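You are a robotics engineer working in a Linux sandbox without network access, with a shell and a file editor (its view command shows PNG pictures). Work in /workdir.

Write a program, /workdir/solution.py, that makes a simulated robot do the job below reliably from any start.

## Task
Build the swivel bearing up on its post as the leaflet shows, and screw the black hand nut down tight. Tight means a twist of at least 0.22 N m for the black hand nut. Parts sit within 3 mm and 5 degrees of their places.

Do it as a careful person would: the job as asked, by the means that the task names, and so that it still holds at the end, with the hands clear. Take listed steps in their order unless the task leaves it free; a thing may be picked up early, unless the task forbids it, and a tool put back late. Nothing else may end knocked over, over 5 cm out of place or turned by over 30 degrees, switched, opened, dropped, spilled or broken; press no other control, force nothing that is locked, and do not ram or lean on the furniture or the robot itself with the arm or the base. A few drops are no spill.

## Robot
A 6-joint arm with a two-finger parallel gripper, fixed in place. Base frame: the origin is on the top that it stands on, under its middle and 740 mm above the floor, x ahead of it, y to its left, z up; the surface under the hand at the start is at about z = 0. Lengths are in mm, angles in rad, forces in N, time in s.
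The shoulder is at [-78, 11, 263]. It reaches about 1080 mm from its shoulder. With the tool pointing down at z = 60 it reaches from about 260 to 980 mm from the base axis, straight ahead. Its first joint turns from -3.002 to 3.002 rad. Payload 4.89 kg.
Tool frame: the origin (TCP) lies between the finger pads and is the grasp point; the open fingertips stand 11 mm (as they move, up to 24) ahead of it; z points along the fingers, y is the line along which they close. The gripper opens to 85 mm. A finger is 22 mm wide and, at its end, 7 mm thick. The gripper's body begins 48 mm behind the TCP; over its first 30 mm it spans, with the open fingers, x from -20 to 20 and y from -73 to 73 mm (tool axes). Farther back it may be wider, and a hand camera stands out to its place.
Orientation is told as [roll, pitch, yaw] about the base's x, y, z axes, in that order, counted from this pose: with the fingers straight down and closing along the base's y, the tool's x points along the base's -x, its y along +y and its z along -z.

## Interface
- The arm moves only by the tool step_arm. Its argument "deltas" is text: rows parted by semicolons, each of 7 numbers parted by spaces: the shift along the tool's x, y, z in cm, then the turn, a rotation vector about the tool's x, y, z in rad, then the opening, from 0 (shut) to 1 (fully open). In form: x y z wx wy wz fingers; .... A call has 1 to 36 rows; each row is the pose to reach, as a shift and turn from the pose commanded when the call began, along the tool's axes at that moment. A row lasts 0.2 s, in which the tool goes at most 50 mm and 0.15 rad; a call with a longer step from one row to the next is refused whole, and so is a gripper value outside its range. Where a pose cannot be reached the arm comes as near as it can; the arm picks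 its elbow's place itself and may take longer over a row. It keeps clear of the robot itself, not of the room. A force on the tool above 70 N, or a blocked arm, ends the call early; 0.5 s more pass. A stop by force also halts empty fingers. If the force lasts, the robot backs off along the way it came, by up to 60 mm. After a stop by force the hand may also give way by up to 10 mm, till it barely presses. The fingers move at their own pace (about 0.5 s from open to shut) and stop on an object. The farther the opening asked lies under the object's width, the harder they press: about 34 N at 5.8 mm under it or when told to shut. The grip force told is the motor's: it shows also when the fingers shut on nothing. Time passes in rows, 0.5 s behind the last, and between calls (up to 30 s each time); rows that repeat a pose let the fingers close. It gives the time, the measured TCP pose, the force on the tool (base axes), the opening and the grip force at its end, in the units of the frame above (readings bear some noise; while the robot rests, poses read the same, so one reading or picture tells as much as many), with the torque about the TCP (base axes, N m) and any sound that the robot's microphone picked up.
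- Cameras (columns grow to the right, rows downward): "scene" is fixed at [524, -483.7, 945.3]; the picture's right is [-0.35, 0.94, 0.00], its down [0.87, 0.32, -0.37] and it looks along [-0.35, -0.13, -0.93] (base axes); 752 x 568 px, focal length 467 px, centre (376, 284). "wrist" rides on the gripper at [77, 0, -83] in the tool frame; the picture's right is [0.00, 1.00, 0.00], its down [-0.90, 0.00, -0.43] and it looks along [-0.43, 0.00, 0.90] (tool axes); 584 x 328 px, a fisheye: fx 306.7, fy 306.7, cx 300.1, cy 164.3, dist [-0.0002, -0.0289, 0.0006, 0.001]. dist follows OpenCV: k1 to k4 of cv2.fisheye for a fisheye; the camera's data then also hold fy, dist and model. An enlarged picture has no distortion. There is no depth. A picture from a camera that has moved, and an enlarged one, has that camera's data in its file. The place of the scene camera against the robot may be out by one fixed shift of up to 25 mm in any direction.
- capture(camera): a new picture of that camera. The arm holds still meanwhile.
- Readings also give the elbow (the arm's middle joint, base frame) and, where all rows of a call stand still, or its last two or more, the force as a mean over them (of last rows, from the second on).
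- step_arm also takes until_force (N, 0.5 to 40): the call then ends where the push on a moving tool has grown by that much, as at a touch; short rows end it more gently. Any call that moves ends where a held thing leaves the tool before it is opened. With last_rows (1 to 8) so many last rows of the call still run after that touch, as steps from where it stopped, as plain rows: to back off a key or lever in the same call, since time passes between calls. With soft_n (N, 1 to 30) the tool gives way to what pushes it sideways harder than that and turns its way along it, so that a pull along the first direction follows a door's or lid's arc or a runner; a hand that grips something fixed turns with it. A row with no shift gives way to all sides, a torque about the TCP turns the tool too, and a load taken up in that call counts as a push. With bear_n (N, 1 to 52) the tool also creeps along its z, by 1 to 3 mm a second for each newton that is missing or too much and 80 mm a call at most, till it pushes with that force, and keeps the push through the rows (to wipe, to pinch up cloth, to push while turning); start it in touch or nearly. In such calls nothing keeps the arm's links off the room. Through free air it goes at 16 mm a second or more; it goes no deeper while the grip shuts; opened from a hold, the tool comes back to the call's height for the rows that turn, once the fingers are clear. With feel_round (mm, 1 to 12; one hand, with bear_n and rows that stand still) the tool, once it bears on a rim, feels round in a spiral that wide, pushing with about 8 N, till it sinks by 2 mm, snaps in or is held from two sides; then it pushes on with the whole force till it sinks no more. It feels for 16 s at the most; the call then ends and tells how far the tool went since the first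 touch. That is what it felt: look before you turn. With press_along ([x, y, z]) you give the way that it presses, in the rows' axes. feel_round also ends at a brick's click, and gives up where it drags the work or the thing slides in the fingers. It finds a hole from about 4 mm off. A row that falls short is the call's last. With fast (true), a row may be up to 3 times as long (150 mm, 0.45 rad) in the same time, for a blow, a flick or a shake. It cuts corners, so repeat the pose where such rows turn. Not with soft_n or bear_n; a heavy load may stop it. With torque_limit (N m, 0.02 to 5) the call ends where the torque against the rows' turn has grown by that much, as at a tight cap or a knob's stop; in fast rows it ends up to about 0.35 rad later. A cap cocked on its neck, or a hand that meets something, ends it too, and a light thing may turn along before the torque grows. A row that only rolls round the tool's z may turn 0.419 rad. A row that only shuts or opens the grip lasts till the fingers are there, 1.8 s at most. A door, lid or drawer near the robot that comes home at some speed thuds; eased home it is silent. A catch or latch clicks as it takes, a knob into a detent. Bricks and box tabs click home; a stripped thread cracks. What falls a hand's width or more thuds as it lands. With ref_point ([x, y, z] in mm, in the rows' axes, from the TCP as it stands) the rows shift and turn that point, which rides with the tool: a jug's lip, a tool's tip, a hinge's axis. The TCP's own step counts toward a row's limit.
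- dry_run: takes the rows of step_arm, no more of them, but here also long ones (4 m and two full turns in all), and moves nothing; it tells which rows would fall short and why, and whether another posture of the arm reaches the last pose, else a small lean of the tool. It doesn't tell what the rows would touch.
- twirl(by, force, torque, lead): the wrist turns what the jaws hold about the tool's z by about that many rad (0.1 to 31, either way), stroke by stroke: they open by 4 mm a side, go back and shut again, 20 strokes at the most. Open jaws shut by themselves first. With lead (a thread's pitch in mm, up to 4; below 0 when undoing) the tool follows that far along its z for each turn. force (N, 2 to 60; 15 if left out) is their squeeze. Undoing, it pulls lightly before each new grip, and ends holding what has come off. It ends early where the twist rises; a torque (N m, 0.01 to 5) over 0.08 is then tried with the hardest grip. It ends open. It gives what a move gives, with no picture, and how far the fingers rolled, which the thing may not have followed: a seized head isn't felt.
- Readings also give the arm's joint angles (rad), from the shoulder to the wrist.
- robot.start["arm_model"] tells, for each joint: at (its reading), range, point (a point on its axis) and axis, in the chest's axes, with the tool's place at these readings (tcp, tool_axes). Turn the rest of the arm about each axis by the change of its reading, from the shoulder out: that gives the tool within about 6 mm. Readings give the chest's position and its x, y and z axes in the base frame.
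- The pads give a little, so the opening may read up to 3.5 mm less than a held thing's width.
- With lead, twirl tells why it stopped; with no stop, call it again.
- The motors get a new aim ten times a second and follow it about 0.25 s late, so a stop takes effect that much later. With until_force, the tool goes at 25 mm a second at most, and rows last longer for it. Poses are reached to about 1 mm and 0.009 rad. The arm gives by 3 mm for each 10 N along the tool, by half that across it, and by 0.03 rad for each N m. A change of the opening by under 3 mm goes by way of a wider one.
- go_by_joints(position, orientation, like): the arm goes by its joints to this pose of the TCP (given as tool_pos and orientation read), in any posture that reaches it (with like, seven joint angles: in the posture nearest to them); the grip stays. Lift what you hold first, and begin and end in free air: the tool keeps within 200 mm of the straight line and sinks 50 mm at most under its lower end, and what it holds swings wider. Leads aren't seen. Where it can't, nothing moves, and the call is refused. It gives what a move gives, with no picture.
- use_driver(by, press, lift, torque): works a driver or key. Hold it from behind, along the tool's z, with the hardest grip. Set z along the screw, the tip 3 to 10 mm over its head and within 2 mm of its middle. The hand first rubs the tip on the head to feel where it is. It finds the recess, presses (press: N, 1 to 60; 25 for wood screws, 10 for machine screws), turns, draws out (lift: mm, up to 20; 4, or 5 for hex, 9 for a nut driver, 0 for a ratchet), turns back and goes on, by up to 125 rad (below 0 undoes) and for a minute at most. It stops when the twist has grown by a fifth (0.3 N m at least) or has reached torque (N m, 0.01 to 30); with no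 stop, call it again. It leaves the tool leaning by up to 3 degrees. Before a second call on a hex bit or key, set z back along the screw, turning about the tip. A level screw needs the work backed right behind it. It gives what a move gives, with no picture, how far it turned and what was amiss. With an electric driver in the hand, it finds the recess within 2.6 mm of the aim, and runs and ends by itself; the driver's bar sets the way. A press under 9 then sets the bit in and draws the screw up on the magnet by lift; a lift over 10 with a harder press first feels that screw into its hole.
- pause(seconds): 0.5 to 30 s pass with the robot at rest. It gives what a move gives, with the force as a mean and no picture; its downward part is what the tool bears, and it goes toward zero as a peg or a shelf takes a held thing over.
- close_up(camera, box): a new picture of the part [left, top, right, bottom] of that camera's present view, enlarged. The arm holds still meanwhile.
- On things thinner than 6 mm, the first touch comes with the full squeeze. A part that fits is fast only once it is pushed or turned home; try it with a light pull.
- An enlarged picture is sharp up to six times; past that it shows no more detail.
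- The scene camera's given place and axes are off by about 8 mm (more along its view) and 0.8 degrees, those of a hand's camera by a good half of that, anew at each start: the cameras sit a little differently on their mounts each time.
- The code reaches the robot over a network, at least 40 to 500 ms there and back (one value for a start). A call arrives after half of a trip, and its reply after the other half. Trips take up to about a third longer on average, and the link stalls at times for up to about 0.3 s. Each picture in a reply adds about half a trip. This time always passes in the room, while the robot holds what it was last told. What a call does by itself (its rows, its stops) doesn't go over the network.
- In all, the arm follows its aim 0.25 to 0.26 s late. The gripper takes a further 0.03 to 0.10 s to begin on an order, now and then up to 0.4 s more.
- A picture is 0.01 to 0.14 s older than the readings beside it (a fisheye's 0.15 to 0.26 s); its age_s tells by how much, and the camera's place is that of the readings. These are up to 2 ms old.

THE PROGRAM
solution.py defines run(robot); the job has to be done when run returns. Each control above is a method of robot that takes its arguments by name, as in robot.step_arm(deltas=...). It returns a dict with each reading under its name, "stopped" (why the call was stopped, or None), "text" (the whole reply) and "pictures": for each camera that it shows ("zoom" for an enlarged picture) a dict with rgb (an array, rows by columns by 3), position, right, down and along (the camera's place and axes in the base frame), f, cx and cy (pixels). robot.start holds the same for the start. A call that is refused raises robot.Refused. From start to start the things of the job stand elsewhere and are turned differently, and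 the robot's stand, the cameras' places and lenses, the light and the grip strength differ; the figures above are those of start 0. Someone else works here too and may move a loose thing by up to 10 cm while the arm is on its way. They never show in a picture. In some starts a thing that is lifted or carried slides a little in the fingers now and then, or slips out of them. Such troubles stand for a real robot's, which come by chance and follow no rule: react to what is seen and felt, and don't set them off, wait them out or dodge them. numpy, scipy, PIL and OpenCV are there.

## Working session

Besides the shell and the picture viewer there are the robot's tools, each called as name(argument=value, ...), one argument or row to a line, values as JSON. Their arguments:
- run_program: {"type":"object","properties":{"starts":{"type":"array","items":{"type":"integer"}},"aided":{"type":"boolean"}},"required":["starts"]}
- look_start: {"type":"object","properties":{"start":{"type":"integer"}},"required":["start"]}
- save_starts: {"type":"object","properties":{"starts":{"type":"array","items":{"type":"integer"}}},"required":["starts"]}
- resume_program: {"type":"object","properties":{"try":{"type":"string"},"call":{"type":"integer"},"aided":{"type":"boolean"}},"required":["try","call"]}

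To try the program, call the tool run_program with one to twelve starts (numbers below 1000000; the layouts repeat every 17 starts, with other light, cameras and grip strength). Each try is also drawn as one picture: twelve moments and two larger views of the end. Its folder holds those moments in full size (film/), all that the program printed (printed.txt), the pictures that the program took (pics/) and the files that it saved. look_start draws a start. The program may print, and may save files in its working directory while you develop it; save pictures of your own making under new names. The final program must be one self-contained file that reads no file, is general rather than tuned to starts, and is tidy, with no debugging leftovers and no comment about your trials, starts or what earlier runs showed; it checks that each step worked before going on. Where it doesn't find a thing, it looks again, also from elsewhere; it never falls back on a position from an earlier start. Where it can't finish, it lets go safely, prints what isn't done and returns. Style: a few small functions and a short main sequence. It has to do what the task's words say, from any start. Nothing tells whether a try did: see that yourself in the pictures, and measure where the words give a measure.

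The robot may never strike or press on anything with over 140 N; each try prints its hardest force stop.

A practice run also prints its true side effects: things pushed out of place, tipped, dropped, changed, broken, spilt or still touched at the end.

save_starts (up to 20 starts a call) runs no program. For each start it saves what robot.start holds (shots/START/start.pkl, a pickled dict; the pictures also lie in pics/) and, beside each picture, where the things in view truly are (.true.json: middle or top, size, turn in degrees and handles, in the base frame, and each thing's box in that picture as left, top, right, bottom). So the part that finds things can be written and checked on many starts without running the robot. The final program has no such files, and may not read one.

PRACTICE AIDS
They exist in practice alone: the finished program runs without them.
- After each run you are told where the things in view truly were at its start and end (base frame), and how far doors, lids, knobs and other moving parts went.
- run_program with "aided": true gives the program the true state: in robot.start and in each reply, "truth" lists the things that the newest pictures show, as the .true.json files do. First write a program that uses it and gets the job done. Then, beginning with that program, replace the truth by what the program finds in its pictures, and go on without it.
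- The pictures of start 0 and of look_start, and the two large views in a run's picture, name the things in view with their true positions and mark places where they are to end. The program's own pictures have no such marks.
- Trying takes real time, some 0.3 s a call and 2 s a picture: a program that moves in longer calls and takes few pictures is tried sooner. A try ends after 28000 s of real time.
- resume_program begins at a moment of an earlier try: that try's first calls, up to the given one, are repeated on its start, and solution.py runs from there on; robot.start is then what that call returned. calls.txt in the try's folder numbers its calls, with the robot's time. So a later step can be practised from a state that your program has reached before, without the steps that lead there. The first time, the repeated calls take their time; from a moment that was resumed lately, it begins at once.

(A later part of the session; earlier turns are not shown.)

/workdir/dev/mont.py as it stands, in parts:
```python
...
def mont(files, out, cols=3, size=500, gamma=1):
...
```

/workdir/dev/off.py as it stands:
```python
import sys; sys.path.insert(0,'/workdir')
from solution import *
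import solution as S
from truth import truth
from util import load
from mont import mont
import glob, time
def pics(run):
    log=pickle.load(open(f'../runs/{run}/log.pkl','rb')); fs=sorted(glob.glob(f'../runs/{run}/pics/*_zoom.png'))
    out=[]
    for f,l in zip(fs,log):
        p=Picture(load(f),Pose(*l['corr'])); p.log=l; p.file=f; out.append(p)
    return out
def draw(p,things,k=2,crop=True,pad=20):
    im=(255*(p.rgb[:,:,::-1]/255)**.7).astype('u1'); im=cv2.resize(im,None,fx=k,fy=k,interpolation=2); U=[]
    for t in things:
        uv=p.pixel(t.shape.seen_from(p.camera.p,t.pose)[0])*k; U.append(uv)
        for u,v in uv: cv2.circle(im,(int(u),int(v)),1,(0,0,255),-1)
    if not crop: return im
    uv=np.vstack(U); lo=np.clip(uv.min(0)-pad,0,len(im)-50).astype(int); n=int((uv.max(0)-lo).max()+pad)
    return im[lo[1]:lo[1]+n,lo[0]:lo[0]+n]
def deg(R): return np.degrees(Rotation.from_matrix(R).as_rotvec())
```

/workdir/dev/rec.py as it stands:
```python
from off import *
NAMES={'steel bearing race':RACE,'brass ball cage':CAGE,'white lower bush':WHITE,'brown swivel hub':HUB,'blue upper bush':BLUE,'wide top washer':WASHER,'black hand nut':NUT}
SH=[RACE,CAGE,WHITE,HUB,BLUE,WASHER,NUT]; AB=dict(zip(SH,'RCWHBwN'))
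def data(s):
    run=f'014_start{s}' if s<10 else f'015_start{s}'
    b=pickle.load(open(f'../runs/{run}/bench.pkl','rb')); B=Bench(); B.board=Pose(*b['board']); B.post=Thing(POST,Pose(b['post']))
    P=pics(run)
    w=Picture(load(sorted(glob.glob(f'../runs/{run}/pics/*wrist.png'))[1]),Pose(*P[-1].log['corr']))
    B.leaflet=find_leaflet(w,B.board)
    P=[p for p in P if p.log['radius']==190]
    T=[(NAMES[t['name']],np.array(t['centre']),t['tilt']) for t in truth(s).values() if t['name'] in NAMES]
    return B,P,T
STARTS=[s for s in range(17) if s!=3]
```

```bash
cd /workdir; sed -i "s/if name == 'twirl': say.*/if name == 'twirl': say('   rolled', r.get('fingers rolled'), r.get('strokes'), r['stopped'], np.array(r['wrist_torque']))/" src/z_debug.py; tail -n +6 runs/018_start5/notes.txt | cut -c1-260 | uniq | head -90
```

```text
14   slid [0.3 0.2 41.4] [0.1 1.9 0.3]
15   on post 0.75 [0.22 -0.01 -0.87] 1.15
16 brass ball cage 0.74 [203.8 -160.9 13.3] lean 1 err [-1.2 1.1 -2.7] true lean 0
17   near 0.75 [204.0 -161.1 13.9] lean 0 err [-1.0 0.9 -2.1] true lean 0 vs 0.81 [0.10 0.01 -0.44] 1.7
17   stop stopped in row 1: the force on the tool passed its limit at 70 N (the  [206.2 -161.8 37.8] [-0.80 -0.70 -1.00] 13.70
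17   grip 13.70 [0.6 -0.3 1.8] tilt 0.39 pitch 0.39 [-0.80 -0.70 -1.00]
18 brass ball cage 0.78 [221.0 -222.3 16.2] lean 1 err [-0.0 2.7 0.2] true lean 0
18   dry [221.0 -222.3 33.2] would fall short: row 12 (row 12: the arm would meet the robot's body; short by 34.0 mm and 0.0 rad; no clear posture reaches the last pose from here; it does with the tool turned by [0.227, 0.122, 0.
18   dry [221.0 -222.3 33.2] would fall short: row 14 (row 14: the arm would meet the robot's body; short by 29.0 mm and 0.0 rad; no clear posture reaches the last pose from here; it does with the tool turned by [0.244, 0.07, 0.0
18   dry [221.0 -222.3 33.2] would fall short: row 16 (row 16: the arm would meet the robot's body; short by 38.0 mm and 0.0 rad; no clear posture reaches the last pose from here; it does with the tool turned by [0.262, 0.0, 0.0]
18   dry [221.0 -222.3 33.2] would fall short: row 9 (row 9: the arm would meet the robot's body; short by 39.0 mm and 0.0 rad; no clear posture reaches the last pose from here; it does with the tool turned by [-0.122, 0.227, 0.0
18   dry [221.0 -222.3 33.2] would fall short: row 17 (row 17: the arm would meet the robot's body; short by 35.0 mm and 0.0 rad; no clear posture reaches the last pose from here; it does with the tool turned by [0.244, -0.07, 0.
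18   dry [221.0 -222.3 33.2] would fall short: row 19 (row 19: the arm would meet the robot's body; short by 39.0 mm and 0.0 rad; no clear posture reaches the last pose from here; it does with the tool turned by [0.227, -0.14, 0.
18   dry [223.8 -225.1 33.2] would fall short: row 21 (row 21: the arm would meet the robot's body; short by 21.0 mm and 0.0 rad; no clear posture reaches the last pose from here; it does with the tool turned by [0.192, -0.192, 0
18   dry [223.0 -225.8 33.2] would fall short: row 23 (row 23: the arm would meet the robot's body; short by 22.0 mm and 0.0 rad; no clear posture reaches the last pose from here; it does with the tool turned by [0.122, -0.227, 0
18   dry [221.0 -222.3 33.2] would fall short: row 18 (row 18: the arm would meet the robot's body; short by 39.0 mm and 0.0 rad; no clear posture reaches the last pose from here; it does with the tool turned by [-0.244, -0.07, 0
18   dry [221.0 -222.3 33.2] would fall short: row 20 (row 20: the arm would meet the robot's body; short by 31.0 mm and 0.0 rad; no clear posture reaches the last pose from here; it does with the tool turned by [-0.227, -0.122, 
19   near 0.76 [220.4 -224.0 13.8] lean 0 err [-0.6 1.0 -2.2] true lean 0 vs 0.76 [0.00 -0.05 -0.17] 0.3
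19   dry [220.4 -224.0 32.8] would fall short: row 12 (row 12: the arm would meet the robot's body; short by 26.0 mm and 0.0 rad; no clear posture reaches the last pose from here; it does with the tool turned by [-0.244, -0.07, 0
19   dry [220.4 -224.0 32.8] would fall short: row 14 (row 14: the arm would meet the robot's body; short by 22.0 mm and 0.0 rad; no clear posture reaches the last pose from here; it does with the tool turned by [-0.227, -0.122, 
19   dry [220.4 -224.0 32.8] would fall short: row 6 (row 6: the arm would meet the robot's body; short by 28.0 mm and 0.0 rad; no clear posture reaches the last pose from here; it does with the tool turned by [-0.122, 0.227, 0.0
19   dry [220.4 -224.0 32.8] would fall short: row 18 (row 18: the arm would meet the robot's body; short by 29.0 mm and 0.0 rad; no clear posture reaches the last pose from here; it does with the tool turned by [0.227, 0.122, 0.
19   dry [220.4 -224.0 32.8] would fall short: row 20 (row 20: the arm would meet the robot's body; short by 22.0 mm and 0.0 rad; no clear posture reaches the last pose from here; it does with the tool turned by [0.244, 0.07, 0.0
19   dry [220.4 -224.0 32.8] would fall short: row 26 (row 26: the arm would meet the robot's body; short by 28.0 mm and 0.0 rad; no clear posture reaches the last pose from here; it does with the tool turned by [0.227, -0.14, 0.
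19   dry [220.4 -224.0 32.8] would fall short: row 22 (row 22: the arm would meet the robot's body; short by 29.0 mm and 0.0 rad; no clear posture reaches the last pose from here; it does with the tool turned by [0.262, 0.0, 0.0]
19   dry [222.4 -227.5 32.8] would fall short: row 30 (row 30: the arm would meet the robot's body; short by 14.0 mm and 0.0 rad; another posture of the arm reaches the last pose)
19   dry [223.2 -226.9 32.8] would fall short: row 28 (row 28: the arm would meet the robot's body; short by 16.0 mm and 0.0 rad; another posture of the arm reaches the last pose)
19   dry [220.4 -224.0 32.8] would fall short: row 24 (row 24: the arm would meet the robot's body; short by 28.0 mm and 0.0 rad; no clear posture reaches the last pose from here; it does with the tool turned by [0.244, -0.07, 0.
20   near 0.75 [220.5 -223.9 13.8] lean 1 err [-0.5 1.1 -2.2] true lean 0 vs 0.77 [0.10 0.09 -0.18] 0.3
20   dry [220.5 -223.9 32.9] would fall short: row 12 (row 12: the arm would meet the robot's body; short by 26.0 mm and 0.0 rad; no clear posture reaches the last pose from here; it does with the tool turned by [-0.244, -0.07, 0
20   dry [220.5 -223.9 32.9] would fall short: row 14 (row 14: the arm would meet the robot's body; short by 22.0 mm and 0.0 rad; no clear posture reaches the last pose from here; it does with the tool turned by [-0.227, -0.122, 
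20   dry [220.5 -223.9 32.9] would fall short: row 6 (row 6: the arm would meet the robot's body; short by 28.0 mm and 0.0 rad; no clear posture reaches the last pose from here; it does with the tool turned by [-0.122, 0.227, 0.0
20   dry [220.5 -223.9 32.9] would fall short: row 18 (row 18: the arm would meet the robot's body; short by 28.0 mm and 0.0 rad; no clear posture reaches the last pose from here; it does with the tool turned by [0.227, 0.122, 0.
20   dry [220.5 -223.9 32.9] would fall short: row 20 (row 20: the arm would meet the robot's body; short by 22.0 mm and 0.0 rad; no clear posture reaches the last pose from here; it does with the tool turned by [0.244, 0.07, 0.0
20   dry [220.5 -223.9 32.9] would fall short: row 22 (row 22: the arm would meet the robot's body; short by 27.0 mm and 0.0 rad; no clear posture reaches the last pose from here; it does with the tool turned by [0.262, 0.0, 0.0]
20   dry [220.5 -223.9 32.9] would fall short: row 26 (row 26: the arm would meet the robot's body; short by 28.0 mm and 0.0 rad; no clear posture reaches the last pose from here; it does with the tool turned by [0.227, -0.14, 0.
20   dry [220.5 -223.9 32.9] would fall short: row 24 (row 24: the arm would meet the robot's body; short by 28.0 mm and 0.0 rad; no clear posture reaches the last pose from here; it does with the tool turned by [0.244, -0.07, 0.
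20   dry [222.5 -227.3 32.9] would fall short: row 30 (row 30: the arm would meet the robot's body; short by 14.0 mm and 0.0 rad; another posture of the arm reaches the last pose)
20   dry [223.3 -226.7 32.9] would fall short: row 28 (row 28: the arm would meet the robot's body; short by 16.0 mm and 0.0 rad; another posture of the arm reaches the last pose)
21   near 0.77 [220.6 -223.8 13.6] lean 1 err [-0.4 1.2 -2.4] true lean 0 vs 0.78 [0.04 -0.04 0.03] 0.1
22 brass ball cage 0.79 [220.4 -222.8 15.9] lean 1 err [-0.6 2.2 -0.1] true lean 0
22   dry [220.4 -222.8 33.0] would fall short: row 7 (row 7: the arm would meet the robot's body; short by 44.0 mm and 0.0 rad; no clear posture reaches the last pose from here; it does with the tool turned by [-0.122, 0.227, 0.0
22   dry [220.4 -222.8 33.0] would fall short: row 16 (row 16: the arm would meet the robot's body; short by 41.0 mm and 0.0 rad; no clear posture reaches the last pose from here; it does with the tool turned by [0.227, 0.122, 0.
22   dry [220.4 -222.8 33.0] would fall short: row 18 (row 18: the arm would meet the robot's body; short by 41.0 mm and 0.0 rad; no clear posture reaches the last pose from here; it does with the tool turned by [0.244, 0.07, 0.0
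22   dry [220.4 -222.8 33.0] would fall short: row 20 (row 20: the arm would meet the robot's body; short by 34.0 mm and 0.0 rad; no clear posture reaches the last pose from here; it does with the tool turned by [0.262, 0.0, 0.0]
22   dry [220.4 -222.8 33.0] would fall short: row 14 (row 14: the arm would meet the robot's body; short by 32.0 mm and 0.0 rad; no clear posture reaches the last pose from here; it does with the tool turned by [-0.244, -0.07, 0
22   dry [220.4 -222.8 33.0] would fall short: row 22 (row 22: the arm would meet the robot's body; short by 41.0 mm and 0.0 rad; no clear posture reaches the last pose from here; it does with the tool turned by [0.244, -0.07, 0.
22   dry [220.4 -222.8 33.0] would fall short: row 16 (row 16: the arm would meet the robot's body; short by 41.0 mm and 0.0 rad; no clear posture reaches the last pose from here; it does with the tool turned by [-0.227, -0.122, 
22   dry [220.4 -222.8 33.0] would fall short: row 24 (row 24: the arm would meet the robot's body; short by 42.0 mm and 0.0 rad; no clear posture reaches the last pose from here; it does with the tool turned by [0.227, -0.14, 0.
22   dry [223.2 -225.6 33.0] would fall short: row 26 (row 26: the arm would meet the robot's body; short by 27.0 mm and 0.0 rad; no clear posture reaches the last pose from here; it does with the tool turned by [0.192, -0.192, 0
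22   dry [222.4 -226.3 33.0] would fall short: row 28 (row 28: the arm would meet the robot's body; short by 26.0 mm and 0.0 rad; no clear posture reaches the last pose from here; it does with the tool turned by [-0.07, -0.244, 0
23   near 0.77 [220.4 -223.6 14.5] lean 1 err [-0.6 1.4 -1.5] true lean 0 vs 0.77 [0.07 -0.08 -0.45] 0.7
23   dry [220.4 -223.6 33.6] would fall short: row 6 (row 6: the arm would meet the robot's body; short by 38.0 mm and 0.0 rad; no clear posture reaches the last pose from here; it does with the tool turned by [-0.122, 0.227, 0.0
23   dry [220.4 -223.6 33.6] would fall short: row 12 (row 12: the arm would meet the robot's body; short by 38.0 mm and 0.0 rad; no clear posture reaches the last pose from here; it does with the tool turned by [-0.244, -0.07, 0
23   dry [220.4 -223.6 33.6] would fall short: row 14 (row 14: the arm would meet the robot's body; short by 31.0 mm and 0.0 rad; no clear posture reaches the last pose from here; it does with the tool turned by [-0.227, -0.122, 
23   dry [220.4 -223.6 33.6] would fall short: row 18 (row 18: the arm would meet the robot's body; short by 41.0 mm and 0.0 rad; no clear posture reaches the last pose from here; it does with the tool turned by [0.227, 0.122, 0.
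23   dry [220.4 -223.6 33.6] would fall short: row 20 (row 20: the arm would meet the robot's body; short by 32.0 mm and 0.0 rad; no clear posture reaches the last pose from here; it does with the tool turned by [0.244, 0.07, 0.0
23   dry [220.4 -223.6 33.6] would fall short: row 22 (row 22: the arm would meet the robot's body; short by 41.0 mm and 0.0 rad; no clear posture reaches the last pose from here; it does with the tool turned by [0.262, 0.0, 0.0]
23   dry [220.4 -223.6 33.6] would fall short: row 24 (row 24: the arm would meet the robot's body; short by 41.0 mm and 0.0 rad; no clear posture reaches the last pose from here; it does with the tool turned by [0.244, -0.07, 0.
24   near 0.76 [220.4 -223.7 13.9] lean 1 err [-0.6 1.3 -2.1] true lean 0 vs 0.77 [-0.04 -0.04 -0.19] 0.3
24   dry [220.4 -223.7 33.0] would fall short: row 12 (row 12: the arm would meet the robot's body; short by 34.0 mm and 0.0 rad; no clear posture reaches the last pose from here; it does with the tool turned by [-0.262, -0.07, 0
24   dry [220.4 -223.7 33.0] would fall short: row 14 (row 14: the arm would meet the robot's body; short by 29.0 mm and 0.0 rad; no clear posture reaches the last pose from here; it does with the tool turned by [-0.227, -0.122, 
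24   dry [220.4 -223.7 33.0] would fall short: row 6 (row 6: the arm would meet the robot's body; short by 35.0 mm and 0.0 rad; no clear posture reaches the last pose from here; it does with the tool turned by [-0.122, 0.227, 0.0
24   dry [220.4 -223.7 33.0] would fall short: row 18 (row 18: the arm would meet the robot's body; short by 39.0 mm and 0.0 rad; no clear posture reaches the last pose from here; it does with the tool turned by [0.227, 0.122, 0.
24   dry [220.4 -223.7 33.0] would fall short: row 20 (row 20: the arm would meet the robot's body; short by 31.0 mm and 0.0 rad; no clear posture reaches the last pose from here; it does with the tool turned by [0.262, 0.07, 0.0
24   dry [220.4 -223.7 33.0] would fall short: row 22 (row 22: the arm would meet the robot's body; short by 39.0 mm and 0.0 rad; no clear posture reaches the last pose from here; it does with the tool turned by [0.262, 0.0, 0.0]
24   dry [220.4 -223.7 33.0] would fall short: row 24 (row 24: the arm would meet the robot's body; short by 39.0 mm and 0.0 rad; no clear posture reaches the last pose from here; it does with the tool turned by [0.244, -0.07, 0.
24   dry [220.4 -223.7 33.0] would fall short: row 26 (row 26: the arm would meet the robot's body; short by 38.0 mm and 0.0 rad; no clear posture reaches the last pose from here; it does with the tool turned by [0.227, -0.14, 0.
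24   dry [222.4 -227.2 33.0] would fall short: row 30 (row 30: the arm would meet the robot's body; short by 21.0 mm and 0.0 rad; another posture of the arm reaches the last pose)
24   dry [223.2 -226.5 33.0] would fall short: row 28 (row 28: the arm would meet the robot's body; short by 23.0 mm and 0.0 rad; another posture of the arm reaches the last pose)
25   near 0.76 [220.4 -223.8 14.0] lean 1 err [-0.6 1.2 -2.0] true lean 0 vs 0.78 [0.09 -0.09 -0.01] 0.2
26 brass ball cage 0.72 [220.3 -223.4 13.7] lean 1 err [-0.7 1.6 -2.3] true lean 0
26   dry [220.3 -223.4 33.8] would fall short: row 12 (row 12: the arm would meet the robot's body; short by 29.0 mm and 0.0 rad; no clear posture reaches the last pose from here; it does with the tool turned by [-0.227, -0.14, 0
26   dry [220.3 -223.4 33.8] would fall short: row 14 (row 14: the arm would meet the robot's body; short by 25.0 mm and 0.0 rad; no clear posture reaches the last pose from here; it does with the tool turned by [-0.244, -0.07, 0
26   dry [220.3 -223.4 33.8] would fall short: row 24 (row 24: the arm would meet the robot's body; short by 31.0 mm and 0.0 rad; no clear posture reaches the last pose from here; it does with the tool turned by [-0.14, 0.227, 0.
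26   dry [220.3 -223.4 33.8] would fall short: row 18 (row 18: the arm would meet the robot's body; short by 32.0 mm and 0.0 rad; no clear posture reaches the last pose from here; it does with the tool turned by [0.227, 0.14, 0.0
27   near 0.72 [220.4 -223.8 14.2] lean 1 err [-0.6 1.2 -1.8] true lean 0 vs 0.72 [0.6 -0.2 -1.8] 3.9
27   dry [220.4 -223.8 33.3] would fall short: row 6 (row 6: the arm would meet the robot's body; short by 28.0 mm and 0.0 rad; no clear posture reaches the last pose from here; it does with the tool turned by [-0.262, -0.07, 0.0
27   dry [220.4 -223.8 33.3] would fall short: row 8 (row 8: the arm would meet the robot's body; short by 24.0 mm and 0.0 rad; no clear posture reaches the last pose from here; it does with the tool turned by [-0.227, -0.122, 0.
27   dry [220.4 -223.8 33.3] would fall short: row 12 (row 12: the arm would meet the robot's body; short by 26.0 mm and 0.0 rad; no clear posture reaches the last pose from here; it does with the tool turned by [-0.122, 0.227, 0
27   dry [220.4 -223.8 33.3] would fall short: row 24 (row 24: the arm would meet the robot's body; short by 27.0 mm and 0.0 rad; no clear posture reaches the last pose from here; it does with the tool turned by [0.227, 0.122, 0.
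27   dry [220.4 -223.8 33.3] would fall short: row 26 (row 26: the arm would meet the robot's body; short by 28.0 mm and 0.0 rad; no clear posture reaches the last pose from here; it does with the tool turned by [0.262, 0.07, 0.0
27   dry [220.4 -223.8 33.3] would fall short: row 28 (row 28: the arm would meet the robot's body; short by 27.0 mm and 0.0 rad; no clear posture reaches the last pose from here; it does with the tool turned by [0.262, 0.0, 0.0]
27   dry [220.4 -223.8 33.3] would fall short: row 30 (row 30: the arm would meet the robot's body; short by 24.0 mm and 0.0 rad; no clear posture reaches the last pose from here; it does with the tool turned by [0.244, -0.07, 0.
27   dry [220.4 -223.8 33.3] would fall short: row 32 (row 32: the arm would meet the robot's body; short by 27.0 mm and 0.0 rad; no clear posture reaches the last pose from here; it does with the tool turned by [0.227, -0.14, 0.
27   dry [222.4 -227.3 33.3] would fall short: row 18 (row 18: the arm would meet the robot's body; short by 13.0 mm and 0.0 rad; another posture of the arm reaches the last pose)
27   dry [223.2 -226.6 33.3] would fall short: row 34 (row 34: the arm would meet the robot's body; short by 15.0 mm and 0.0 rad; another posture of the arm reaches the last pose)
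28   near 0.71 [221.3 -223.9 11.7] lean 4 err [0.3 1.1 -4.3] true lean 0 vs 0.72 [0.20 0.11 -0.27] 1.9
29   near 0.73 [221.0 -223.9 12.8] lean 2 err [-0.0 1.1 -3.2] true lean 0 vs 0.74 [-0.03 -0.13 -0.16] 0.2
30 brass ball cage 0.68 [221.4 -223.2 11.6] lean 1 err [0.4 1.8 -4.4] true lean 0
```

```bash
cd /workdir; for s in 4 6; do grep -v "chest" runs/018_start$s/notes.txt | cut -c1-150; done
```

```text
5 POST 0.71 [469.3 -160.6 79.0] [0.21 0.39 -0.04] [0.38 -0.01 -0.11]
12 steel race 0.65 [772.2 -133.2 12.4] lean 26 err [-0.8 -1.2 -1.6] true lean 26
13   near 0.70 [772.0 -132.2 13.8] lean 26 err [-1.0 -0.2 -0.2] true lean 26 vs 0.82 [-0.35 0.07 -0.51] 0.6
13   grip 49.80 [0.63 0.14 0.83] tilt 0.26 pitch 0.20 [3.3 -1.4 2.2]
14   hand 0.77 [467.0 -162.5 167.1] lean 0 err [-0.95 -0.53 -0.89] true lean 0 vs 1.00 [0.51 0.07 0.77] 0.2
14   slid [0.2 0.3 40.1] [-4.2 2.2 1.2]
15   on post 0.73 [0.10 -0.00 -0.27] 0.02
16 brass ball cage 0.75 [207.7 -291.9 13.7] lean 1 err [-1.3 -0.9 -2.3] true lean 0
17   near 0.80 [208.2 -291.5 14.7] lean 0 err [-0.8 -0.5 -1.3] true lean 0 vs 0.84 [0.00 0.01 -0.04] 0.2
17   grip 48.20 [0.6 1.4 0.5] tilt 0.00 pitch 0.00 [0.40 -0.20 0.70]
18   hand 0.80 [467.5 -160.2 171.8] lean 0 err [-1.5 -1.2 -1.2] true lean 0 vs 1.00 [1.7 -0.8 0.5] 0.3
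18   slid [-0.7 -0.4 29.5] [-1.1 0.0 1.5]
19   on post 0.78 [0.2 0.0 -1.0] 0.55
20 steel race 0.59 [682.2 -61.0 3.9] lean 20 err [1.2 -4.0 -7.1] true lean 18
21   near 0.67 [680.2 -58.1 10.2] lean 18 err [-0.8 -1.1 -0.8] true lean 18 vs 0.78 [-0.01 0.14 0.43] 0.8
21   grip 48.10 [-0.72 0.78 -0.18] tilt 0.12 pitch 0.20 [-0.20 0.20 1.00]
22   hand 0.79 [467.9 -159.3 171.4] lean 1 err [-1.1 -0.3 -0.6] true lean 1 vs 1.00 [1.4 -0.4 0.0] 0.6
22   slid [-0.6 0.0 23.7] [3.7 0.6 0.3]
23   on post 0.74 [-0.22 0.00 -0.57] 0.71
24 white lower bush 0.66 [389.1 -56.8 7.4] lean 142 err [-0.9 -3.8 -8.6] true lean 19
25   near 0.68 [389.2 -60.7 -0.7] lean 149 err [-0.8 -7.7 -16.7] true lean 19 vs 0.79 [0.28 0.23 0.26] 1.8
25   no grasp
26 white lower bush 0.74 [388.7 -52.6 13.9] lean 19 err [-1.3 0.4 -2.1] true lean 19
27   near 0.74 [389.1 -53.2 15.0] lean 19 err [-0.91 -0.16 -1.00] true lean 19 vs 0.78 [0.08 0.02 -0.08] 0.1
27   grip 27.90 [0.09 -0.94 0.76] tilt 0.33 pitch 0.00 [-0.50 -0.20 -0.70]
28   hand: not seen
28   slid [0.7 0.3 7.7] [2.1 2.6 0.8]
29   on post 0.77 [0.41 -0.00 -0.20] 0.48
30 brown hub 0.40 [815.7 -296.1 31.6] lean 84 err [-4.3 -6.1 10.6] true lean 90
31   near 0.53 [818.5 -290.2 21.4] lean 90 err [-1.5 -0.2 0.4] true lean 90 vs 0.67 [-2.2 0.3 1.2] 0.6
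31   grip 42.30 [-1.4 -0.1 -0.1] tilt 0.59 pitch 2.16 [-0.40 0.70 0.80]
32   hand 0.81 [469.5 -161.8 197.6] lean 180 err [-0.47 -0.81 0.55] true lean 180 vs 1.00 [0.05 1.00 0.74] 0.2
32   stop stopped in row 23: the force on the tool changed by as much as was ask [480.2 -168.9 110.1] [-0.1 0.1 1.7] 42.30
32   blocked [1.8 -0.1 2.3] [-1.0 -0.2 2.7]
32   stop stopped in row 3: the force on the tool changed by as much as was aske [478.9 -168.8 109.9] [-0.10 -0.70 0.40] 42.30
32   blocked [0.6 0.0 2.1] [-1.0 -1.0 1.4]
32   slid [-0.4 -0.1 1.8] [0.4 -0.2 5.3]
33   on post 0.67 [0.0 0.2 -2.1] 4.03
34 blue upper bush 0.68 [527.9 -285.5 22.5] lean 0 err [-1.1 -0.5 -0.5] true lean 0
35   near 0.75 [528.2 -285.5 23.0] lean 0 err [-0.75 -0.47 -0.03] true lean 0 vs 0.85 [-0.09 -0.24 -0.47] 0.2
35   grip 41.70 [-0.95 -0.33 -0.16] tilt 0.00 pitch 0.00 [0.50 0.40 0.20]
36   hand 0.70 [469.9 -160.2 178.2] lean 1 err [-1.1 -0.2 -0.8] true lean 1 vs 1.00 [1.2 -0.6 0.5] 1.0
36   slid [-0.6 -0.2 1.8] [-0.8 2.1 0.0]
37   on post 0.77 [-0.31 -0.00 0.68] 0.34
38 washer 0.75 [689.2 -247.0 18.1] lean 1 err [-0.8 -2.0 -3.9] true lean 0
39   near 0.79 [689.2 -246.3 19.4] lean 1 err [-0.8 -1.3 -2.6] true lean 0 vs 0.84 [0.00 0.18 0.46] 0.3
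39   grip 37.70 [0.32 -0.05 0.30] tilt 0.00 pitch 0.02 [0.50 0.40 -0.60]
40   hand 0.72 [469.5 -157.7 169.9] lean 1 err [-0.5 -0.7 -1.1] true lean 1 vs 1.00 [0.4 -0.9 -1.8] 1.6
40   slid [0.2 -0.5 7.8] [-0.2 0.6 -1.1]
41   on post 0.83 [0.19 0.00 0.75] 1.24
42 black hand nut 0.74 [274.6 -202.2 20.0] lean 2 err [-0.4 -0.2 1.0] true lean 0
43   near 0.74 [274.5 -202.2 19.7] lean 1 err [-0.53 -0.24 0.67] true lean 0 vs 0.77 [-0.08 -0.04 -0.32] 0.8
43   grip 39.40 [0.4 1.7 0.5] tilt 0.00 pitch 0.02 [-0.50 0.00 -0.40]
44   hand 0.75 [466.7 -160.2 174.9] lean 1 err [-1.3 -0.2 -0.1] true lean 1 vs 1.00 [1.6 -0.9 0.9] 1.4
44   stop stopped in row 4: the force on the tool changed by as much as was aske [470.4 -159.8 169.8] [-0.30 -0.60 0.50] 39.40
44   nut touch [-0.2 0.0 9.2] [-0.30 -0.60 0.50]
44   twirl [-0.4 0.8 23.8] [0.40 -0.50 0.40]
44   stop the twist at the wrist rose to the torque asked for [469.9 -160.0 163.9] [0.50 -0.20 0.00] 57.50
44   twirl [0.6 0.6 19.9] [0.50 -0.20 0.00]
45   on post 0.74 [-0.21 -0.12 0.24] 0.65
5 POST 0.70 [371.0 -260.4 79.0] [-1.4 -0.1 -1.3] [0.29 -0.09 -0.34]
12 steel race 0.62 [417.8 -394.6 10.7] lean 1 err [1.8 1.4 -4.3] true lean 0
13   near 0.71 [416.8 -396.0 13.8] lean 0 err [0.8 0.0 -1.2] true lean 0 vs 0.83 [-0.01 0.19 -0.31] 0.6
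13   grip 49.10 [0.50 0.45 -0.10] tilt 0.00 pitch 0.00 [-0.10 0.00 0.80]
14   hand 0.79 [371.5 -259.9 172.7] lean 0 err [0.5 0.1 -1.3] true lean 0 vs 1.00 [-1.1 0.1 -0.8] 0.3
14   slid [0.0 0.2 40.0] [0.00 0.10 0.50]
15   on post 0.72 [-0.05 0.09 -0.10] 1.35
16 brass ball cage 0.71 [184.7 -221.4 16.2] lean 0 err [0.7 -1.4 0.2] true lean 0
17   near 0.69 [185.1 -220.5 14.4] lean 1 err [1.1 -0.5 -1.6] true lean 0 vs 0.73 [0.8 -0.3 -3.1] 5.3
17   grip 47.80 [-0.0 -1.0 -0.4] tilt 0.20 pitch 0.19 [-0.20 -0.70 -0.30]
18   hand 0.77 [370.9 -263.0 170.7] lean 2 err [0.9 0.0 -1.3] true lean 1 vs 1.00 [-0.4 1.1 0.3] 2.2
18   slid [0.1 0.2 28.9] [-0.7 6.5 1.2]
19   on post 0.70 [0.0 -0.1 -1.9] 0.76
20 steel race 0.65 [600.9 -162.5 10.4] lean 21 err [1.9 -0.5 -1.6] true lean 21
21   near 0.73 [600.0 -162.8 12.0] lean 21 err [1.0 -0.8 -0.0] true lean 21 vs 0.82 [0.0 0.3 -1.3] 0.7
21   grip 49.70 [-0.11 -0.28 0.06] tilt 0.17 pitch 0.20 [0.00 0.60 -0.30]
22   hand 0.81 [371.7 -258.9 170.1] lean 1 err [0.68 0.10 -0.90] true lean 0 vs 1.00 [-1.1 -0.3 0.4] 0.5
22   stop stopped in row 10: the force on the tool changed by as much as was ask [371.5 -258.0 146.1] [0.5 3.2 0.4] 49.70
22   blocked [-0.1 -0.3 42.1] [0.9 3.2 1.3]
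22   slid [0.1 0.2 22.7] [0.60 0.00 -0.60]
23   on post 0.73 [-0.12 0.20 -0.22] 0.65
24 white lower bush 0.68 [193.0 -145.0 6.5] lean 1 err [2.0 1.0 -3.5] true lean 0
25   near 0.71 [192.1 -146.4 9.2] lean 0 err [1.1 -0.4 -0.8] true lean 0 vs 0.81 [-0.15 0.04 -0.09] 0.1
25   grip 27.60 [-1.2 0.0 -0.2] tilt 0.59 pitch 0.58 [0.70 0.20 -0.90]
26   hand 0.72 [370.0 -259.9 176.0] lean 0 err [0.99 0.08 -0.97] true lean 0 vs 1.00 [0.60 0.47 -0.01] 0.2
26   slid [-0.7 -0.1 1.0] [-0.8 -1.7 -0.2]
27   on post 0.70 [-0.07 0.11 0.14] 0.69
28 brown hub 0.49 [731.7 -229.6 22.3] lean 90 err [0.7 -0.6 1.3] true lean 90
29   near 0.56 [731.6 -229.8 21.4] lean 90 err [0.62 -0.78 0.35] true lean 90 vs 0.74 [-1.4 0.2 0.8] 0.2
29   grip 42.30 [-0.86 -0.04 0.15] tilt 0.59 pitch 0.98 [0.5 0.2 2.2]
30   hand 0.84 [371.6 -259.9 195.0] lean 1 err [1.6 0.1 1.0] true lean 180 vs 1.00 [-1.4 -0.0 -0.9] 0.5
30   slid [-0.6 0.3 1.4] [0.5 0.5 5.9]
31   on post 0.63 [0.1 0.3 -1.8] 3.80
32 blue upper bush 0.70 [295.0 -370.4 22.7] lean 0 err [1.0 -0.4 -0.3] true lean 0
33   near 0.78 [294.8 -370.4 22.5] lean 0 err [0.83 -0.43 -0.55] true lean 0 vs 0.86 [0.03 0.01 0.15] 0.1
33   grip 42.20 [1.3 -1.5 -0.9] tilt 0.00 pitch 0.00 [-0.10 0.30 -0.10]
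34   hand 0.72 [375.0 -265.2 183.4] lean 1 err [1.0 -0.2 -0.6] true lean 1 vs 1.00 [-1.8 2.1 -0.2] 0.8
34   slid [0.6 0.1 3.0] [-5.1 -3.1 2.0]
35   on post 0.82 [-0.00 0.00 0.42] 0.21
36 washer 0.74 [589.9 -347.5 17.4] lean 2 err [-0.1 -2.5 -4.6] true lean 0
37   near 0.77 [591.1 -345.5 21.2] lean 1 err [1.1 -0.5 -0.8] true lean 0 vs 0.84 [-0.4 -0.3 -1.2] 1.1
37   grip 36.30 [-0.51 1.00 0.01] tilt 0.00 pitch 0.01 [0.40 -0.40 -0.30]
38   hand 0.68 [370.8 -257.5 167.7] lean 1 err [0.8 -0.5 -1.3] true lean 1 vs 1.00 [-0.01 -0.33 0.34] 1.4
38   slid [0.7 -0.3 5.6] [1.3 0.6 -0.7]
39   on post 0.71 [0.53 -0.30 0.69] 1.54
40 black hand nut 0.78 [186.3 -357.4 19.9] lean 1 err [1.3 -0.4 0.9] true lean 0
41   near 0.78 [186.3 -357.4 19.6] lean 1 err [1.3 -0.4 0.6] true lean 0 vs 0.79 [-0.14 0.00 -0.45] 0.6
41   grip 39.50 [-0.1 -0.3 -1.2] tilt 0.00 pitch 0.01 [-0.3 -0.3 -1.2]
42   hand 0.71 [369.1 -260.0 173.8] lean 2 err [1.1 -0.0 -0.2] true lean 2 vs 1.00 [0.07 0.62 0.30] 1.7
42   stop stopped in row 4: the force on the tool changed by as much as was aske [372.0 -260.1 167.5] [-4.4 0.7 -0.5] 38.50
42   nut touch [0.6 0.1 9.2] [-4.4 0.7 -0.5]
42   twirl [-0.5 0.0 20.4] [-0.10 0.00 -0.10]
42   stop the twist at the wrist rose to the torque asked for [370.6 -260.1 163.3] [-0.60 0.80 -0.60] 57.90
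42   twirl [-0.4 0.3 19.3] [-0.60 0.80 -0.60]
43   on post 0.70 [0.13 -0.00 0.61] 0.60
```

```bash
cd /workdir/dev; grep -n -i "70 N\|sound" ../runs/018_start5/calls.txt | head -5 | cut -c1-300; sed -n 72,84p ../runs/018_start5/calls.txt | cut -c1-200; cat > t.py <<'EOF'
from rec import *
P=pics('018_start5'); print(P[16].log['tool'], P[16].log['call'])
Q=pics('018_start4')
mont([P[15].file,P[16].file,P[17].file,Q[23].file,Q[24].file,Q[27].file],'/workdir/pics/m.png',3,500)
EOF
python3 t.py
```

```text
72 221.8 s dry_run
73 225.7 s step_arm
74 225.8 s close_up
75 236.8 s dry_run
76 237.2 s dry_run
77 237.8 s dry_run
78 238.1 s dry_run
79 238.5 s dry_run
80 239.1 s dry_run
81 239.5 s dry_run
82 239.9 s dry_run
83 240.6 s dry_run
84 240.9 s dry_run
(array([ 232.5, -166.8,   99.4]), array([[-0.89200013,  0.25923846, -0.37031228],
       [ 0.24015892,  0.96581158,  0.09763033],
       [ 0.38296143, -0.00184753, -0.92376249]])) 65
```

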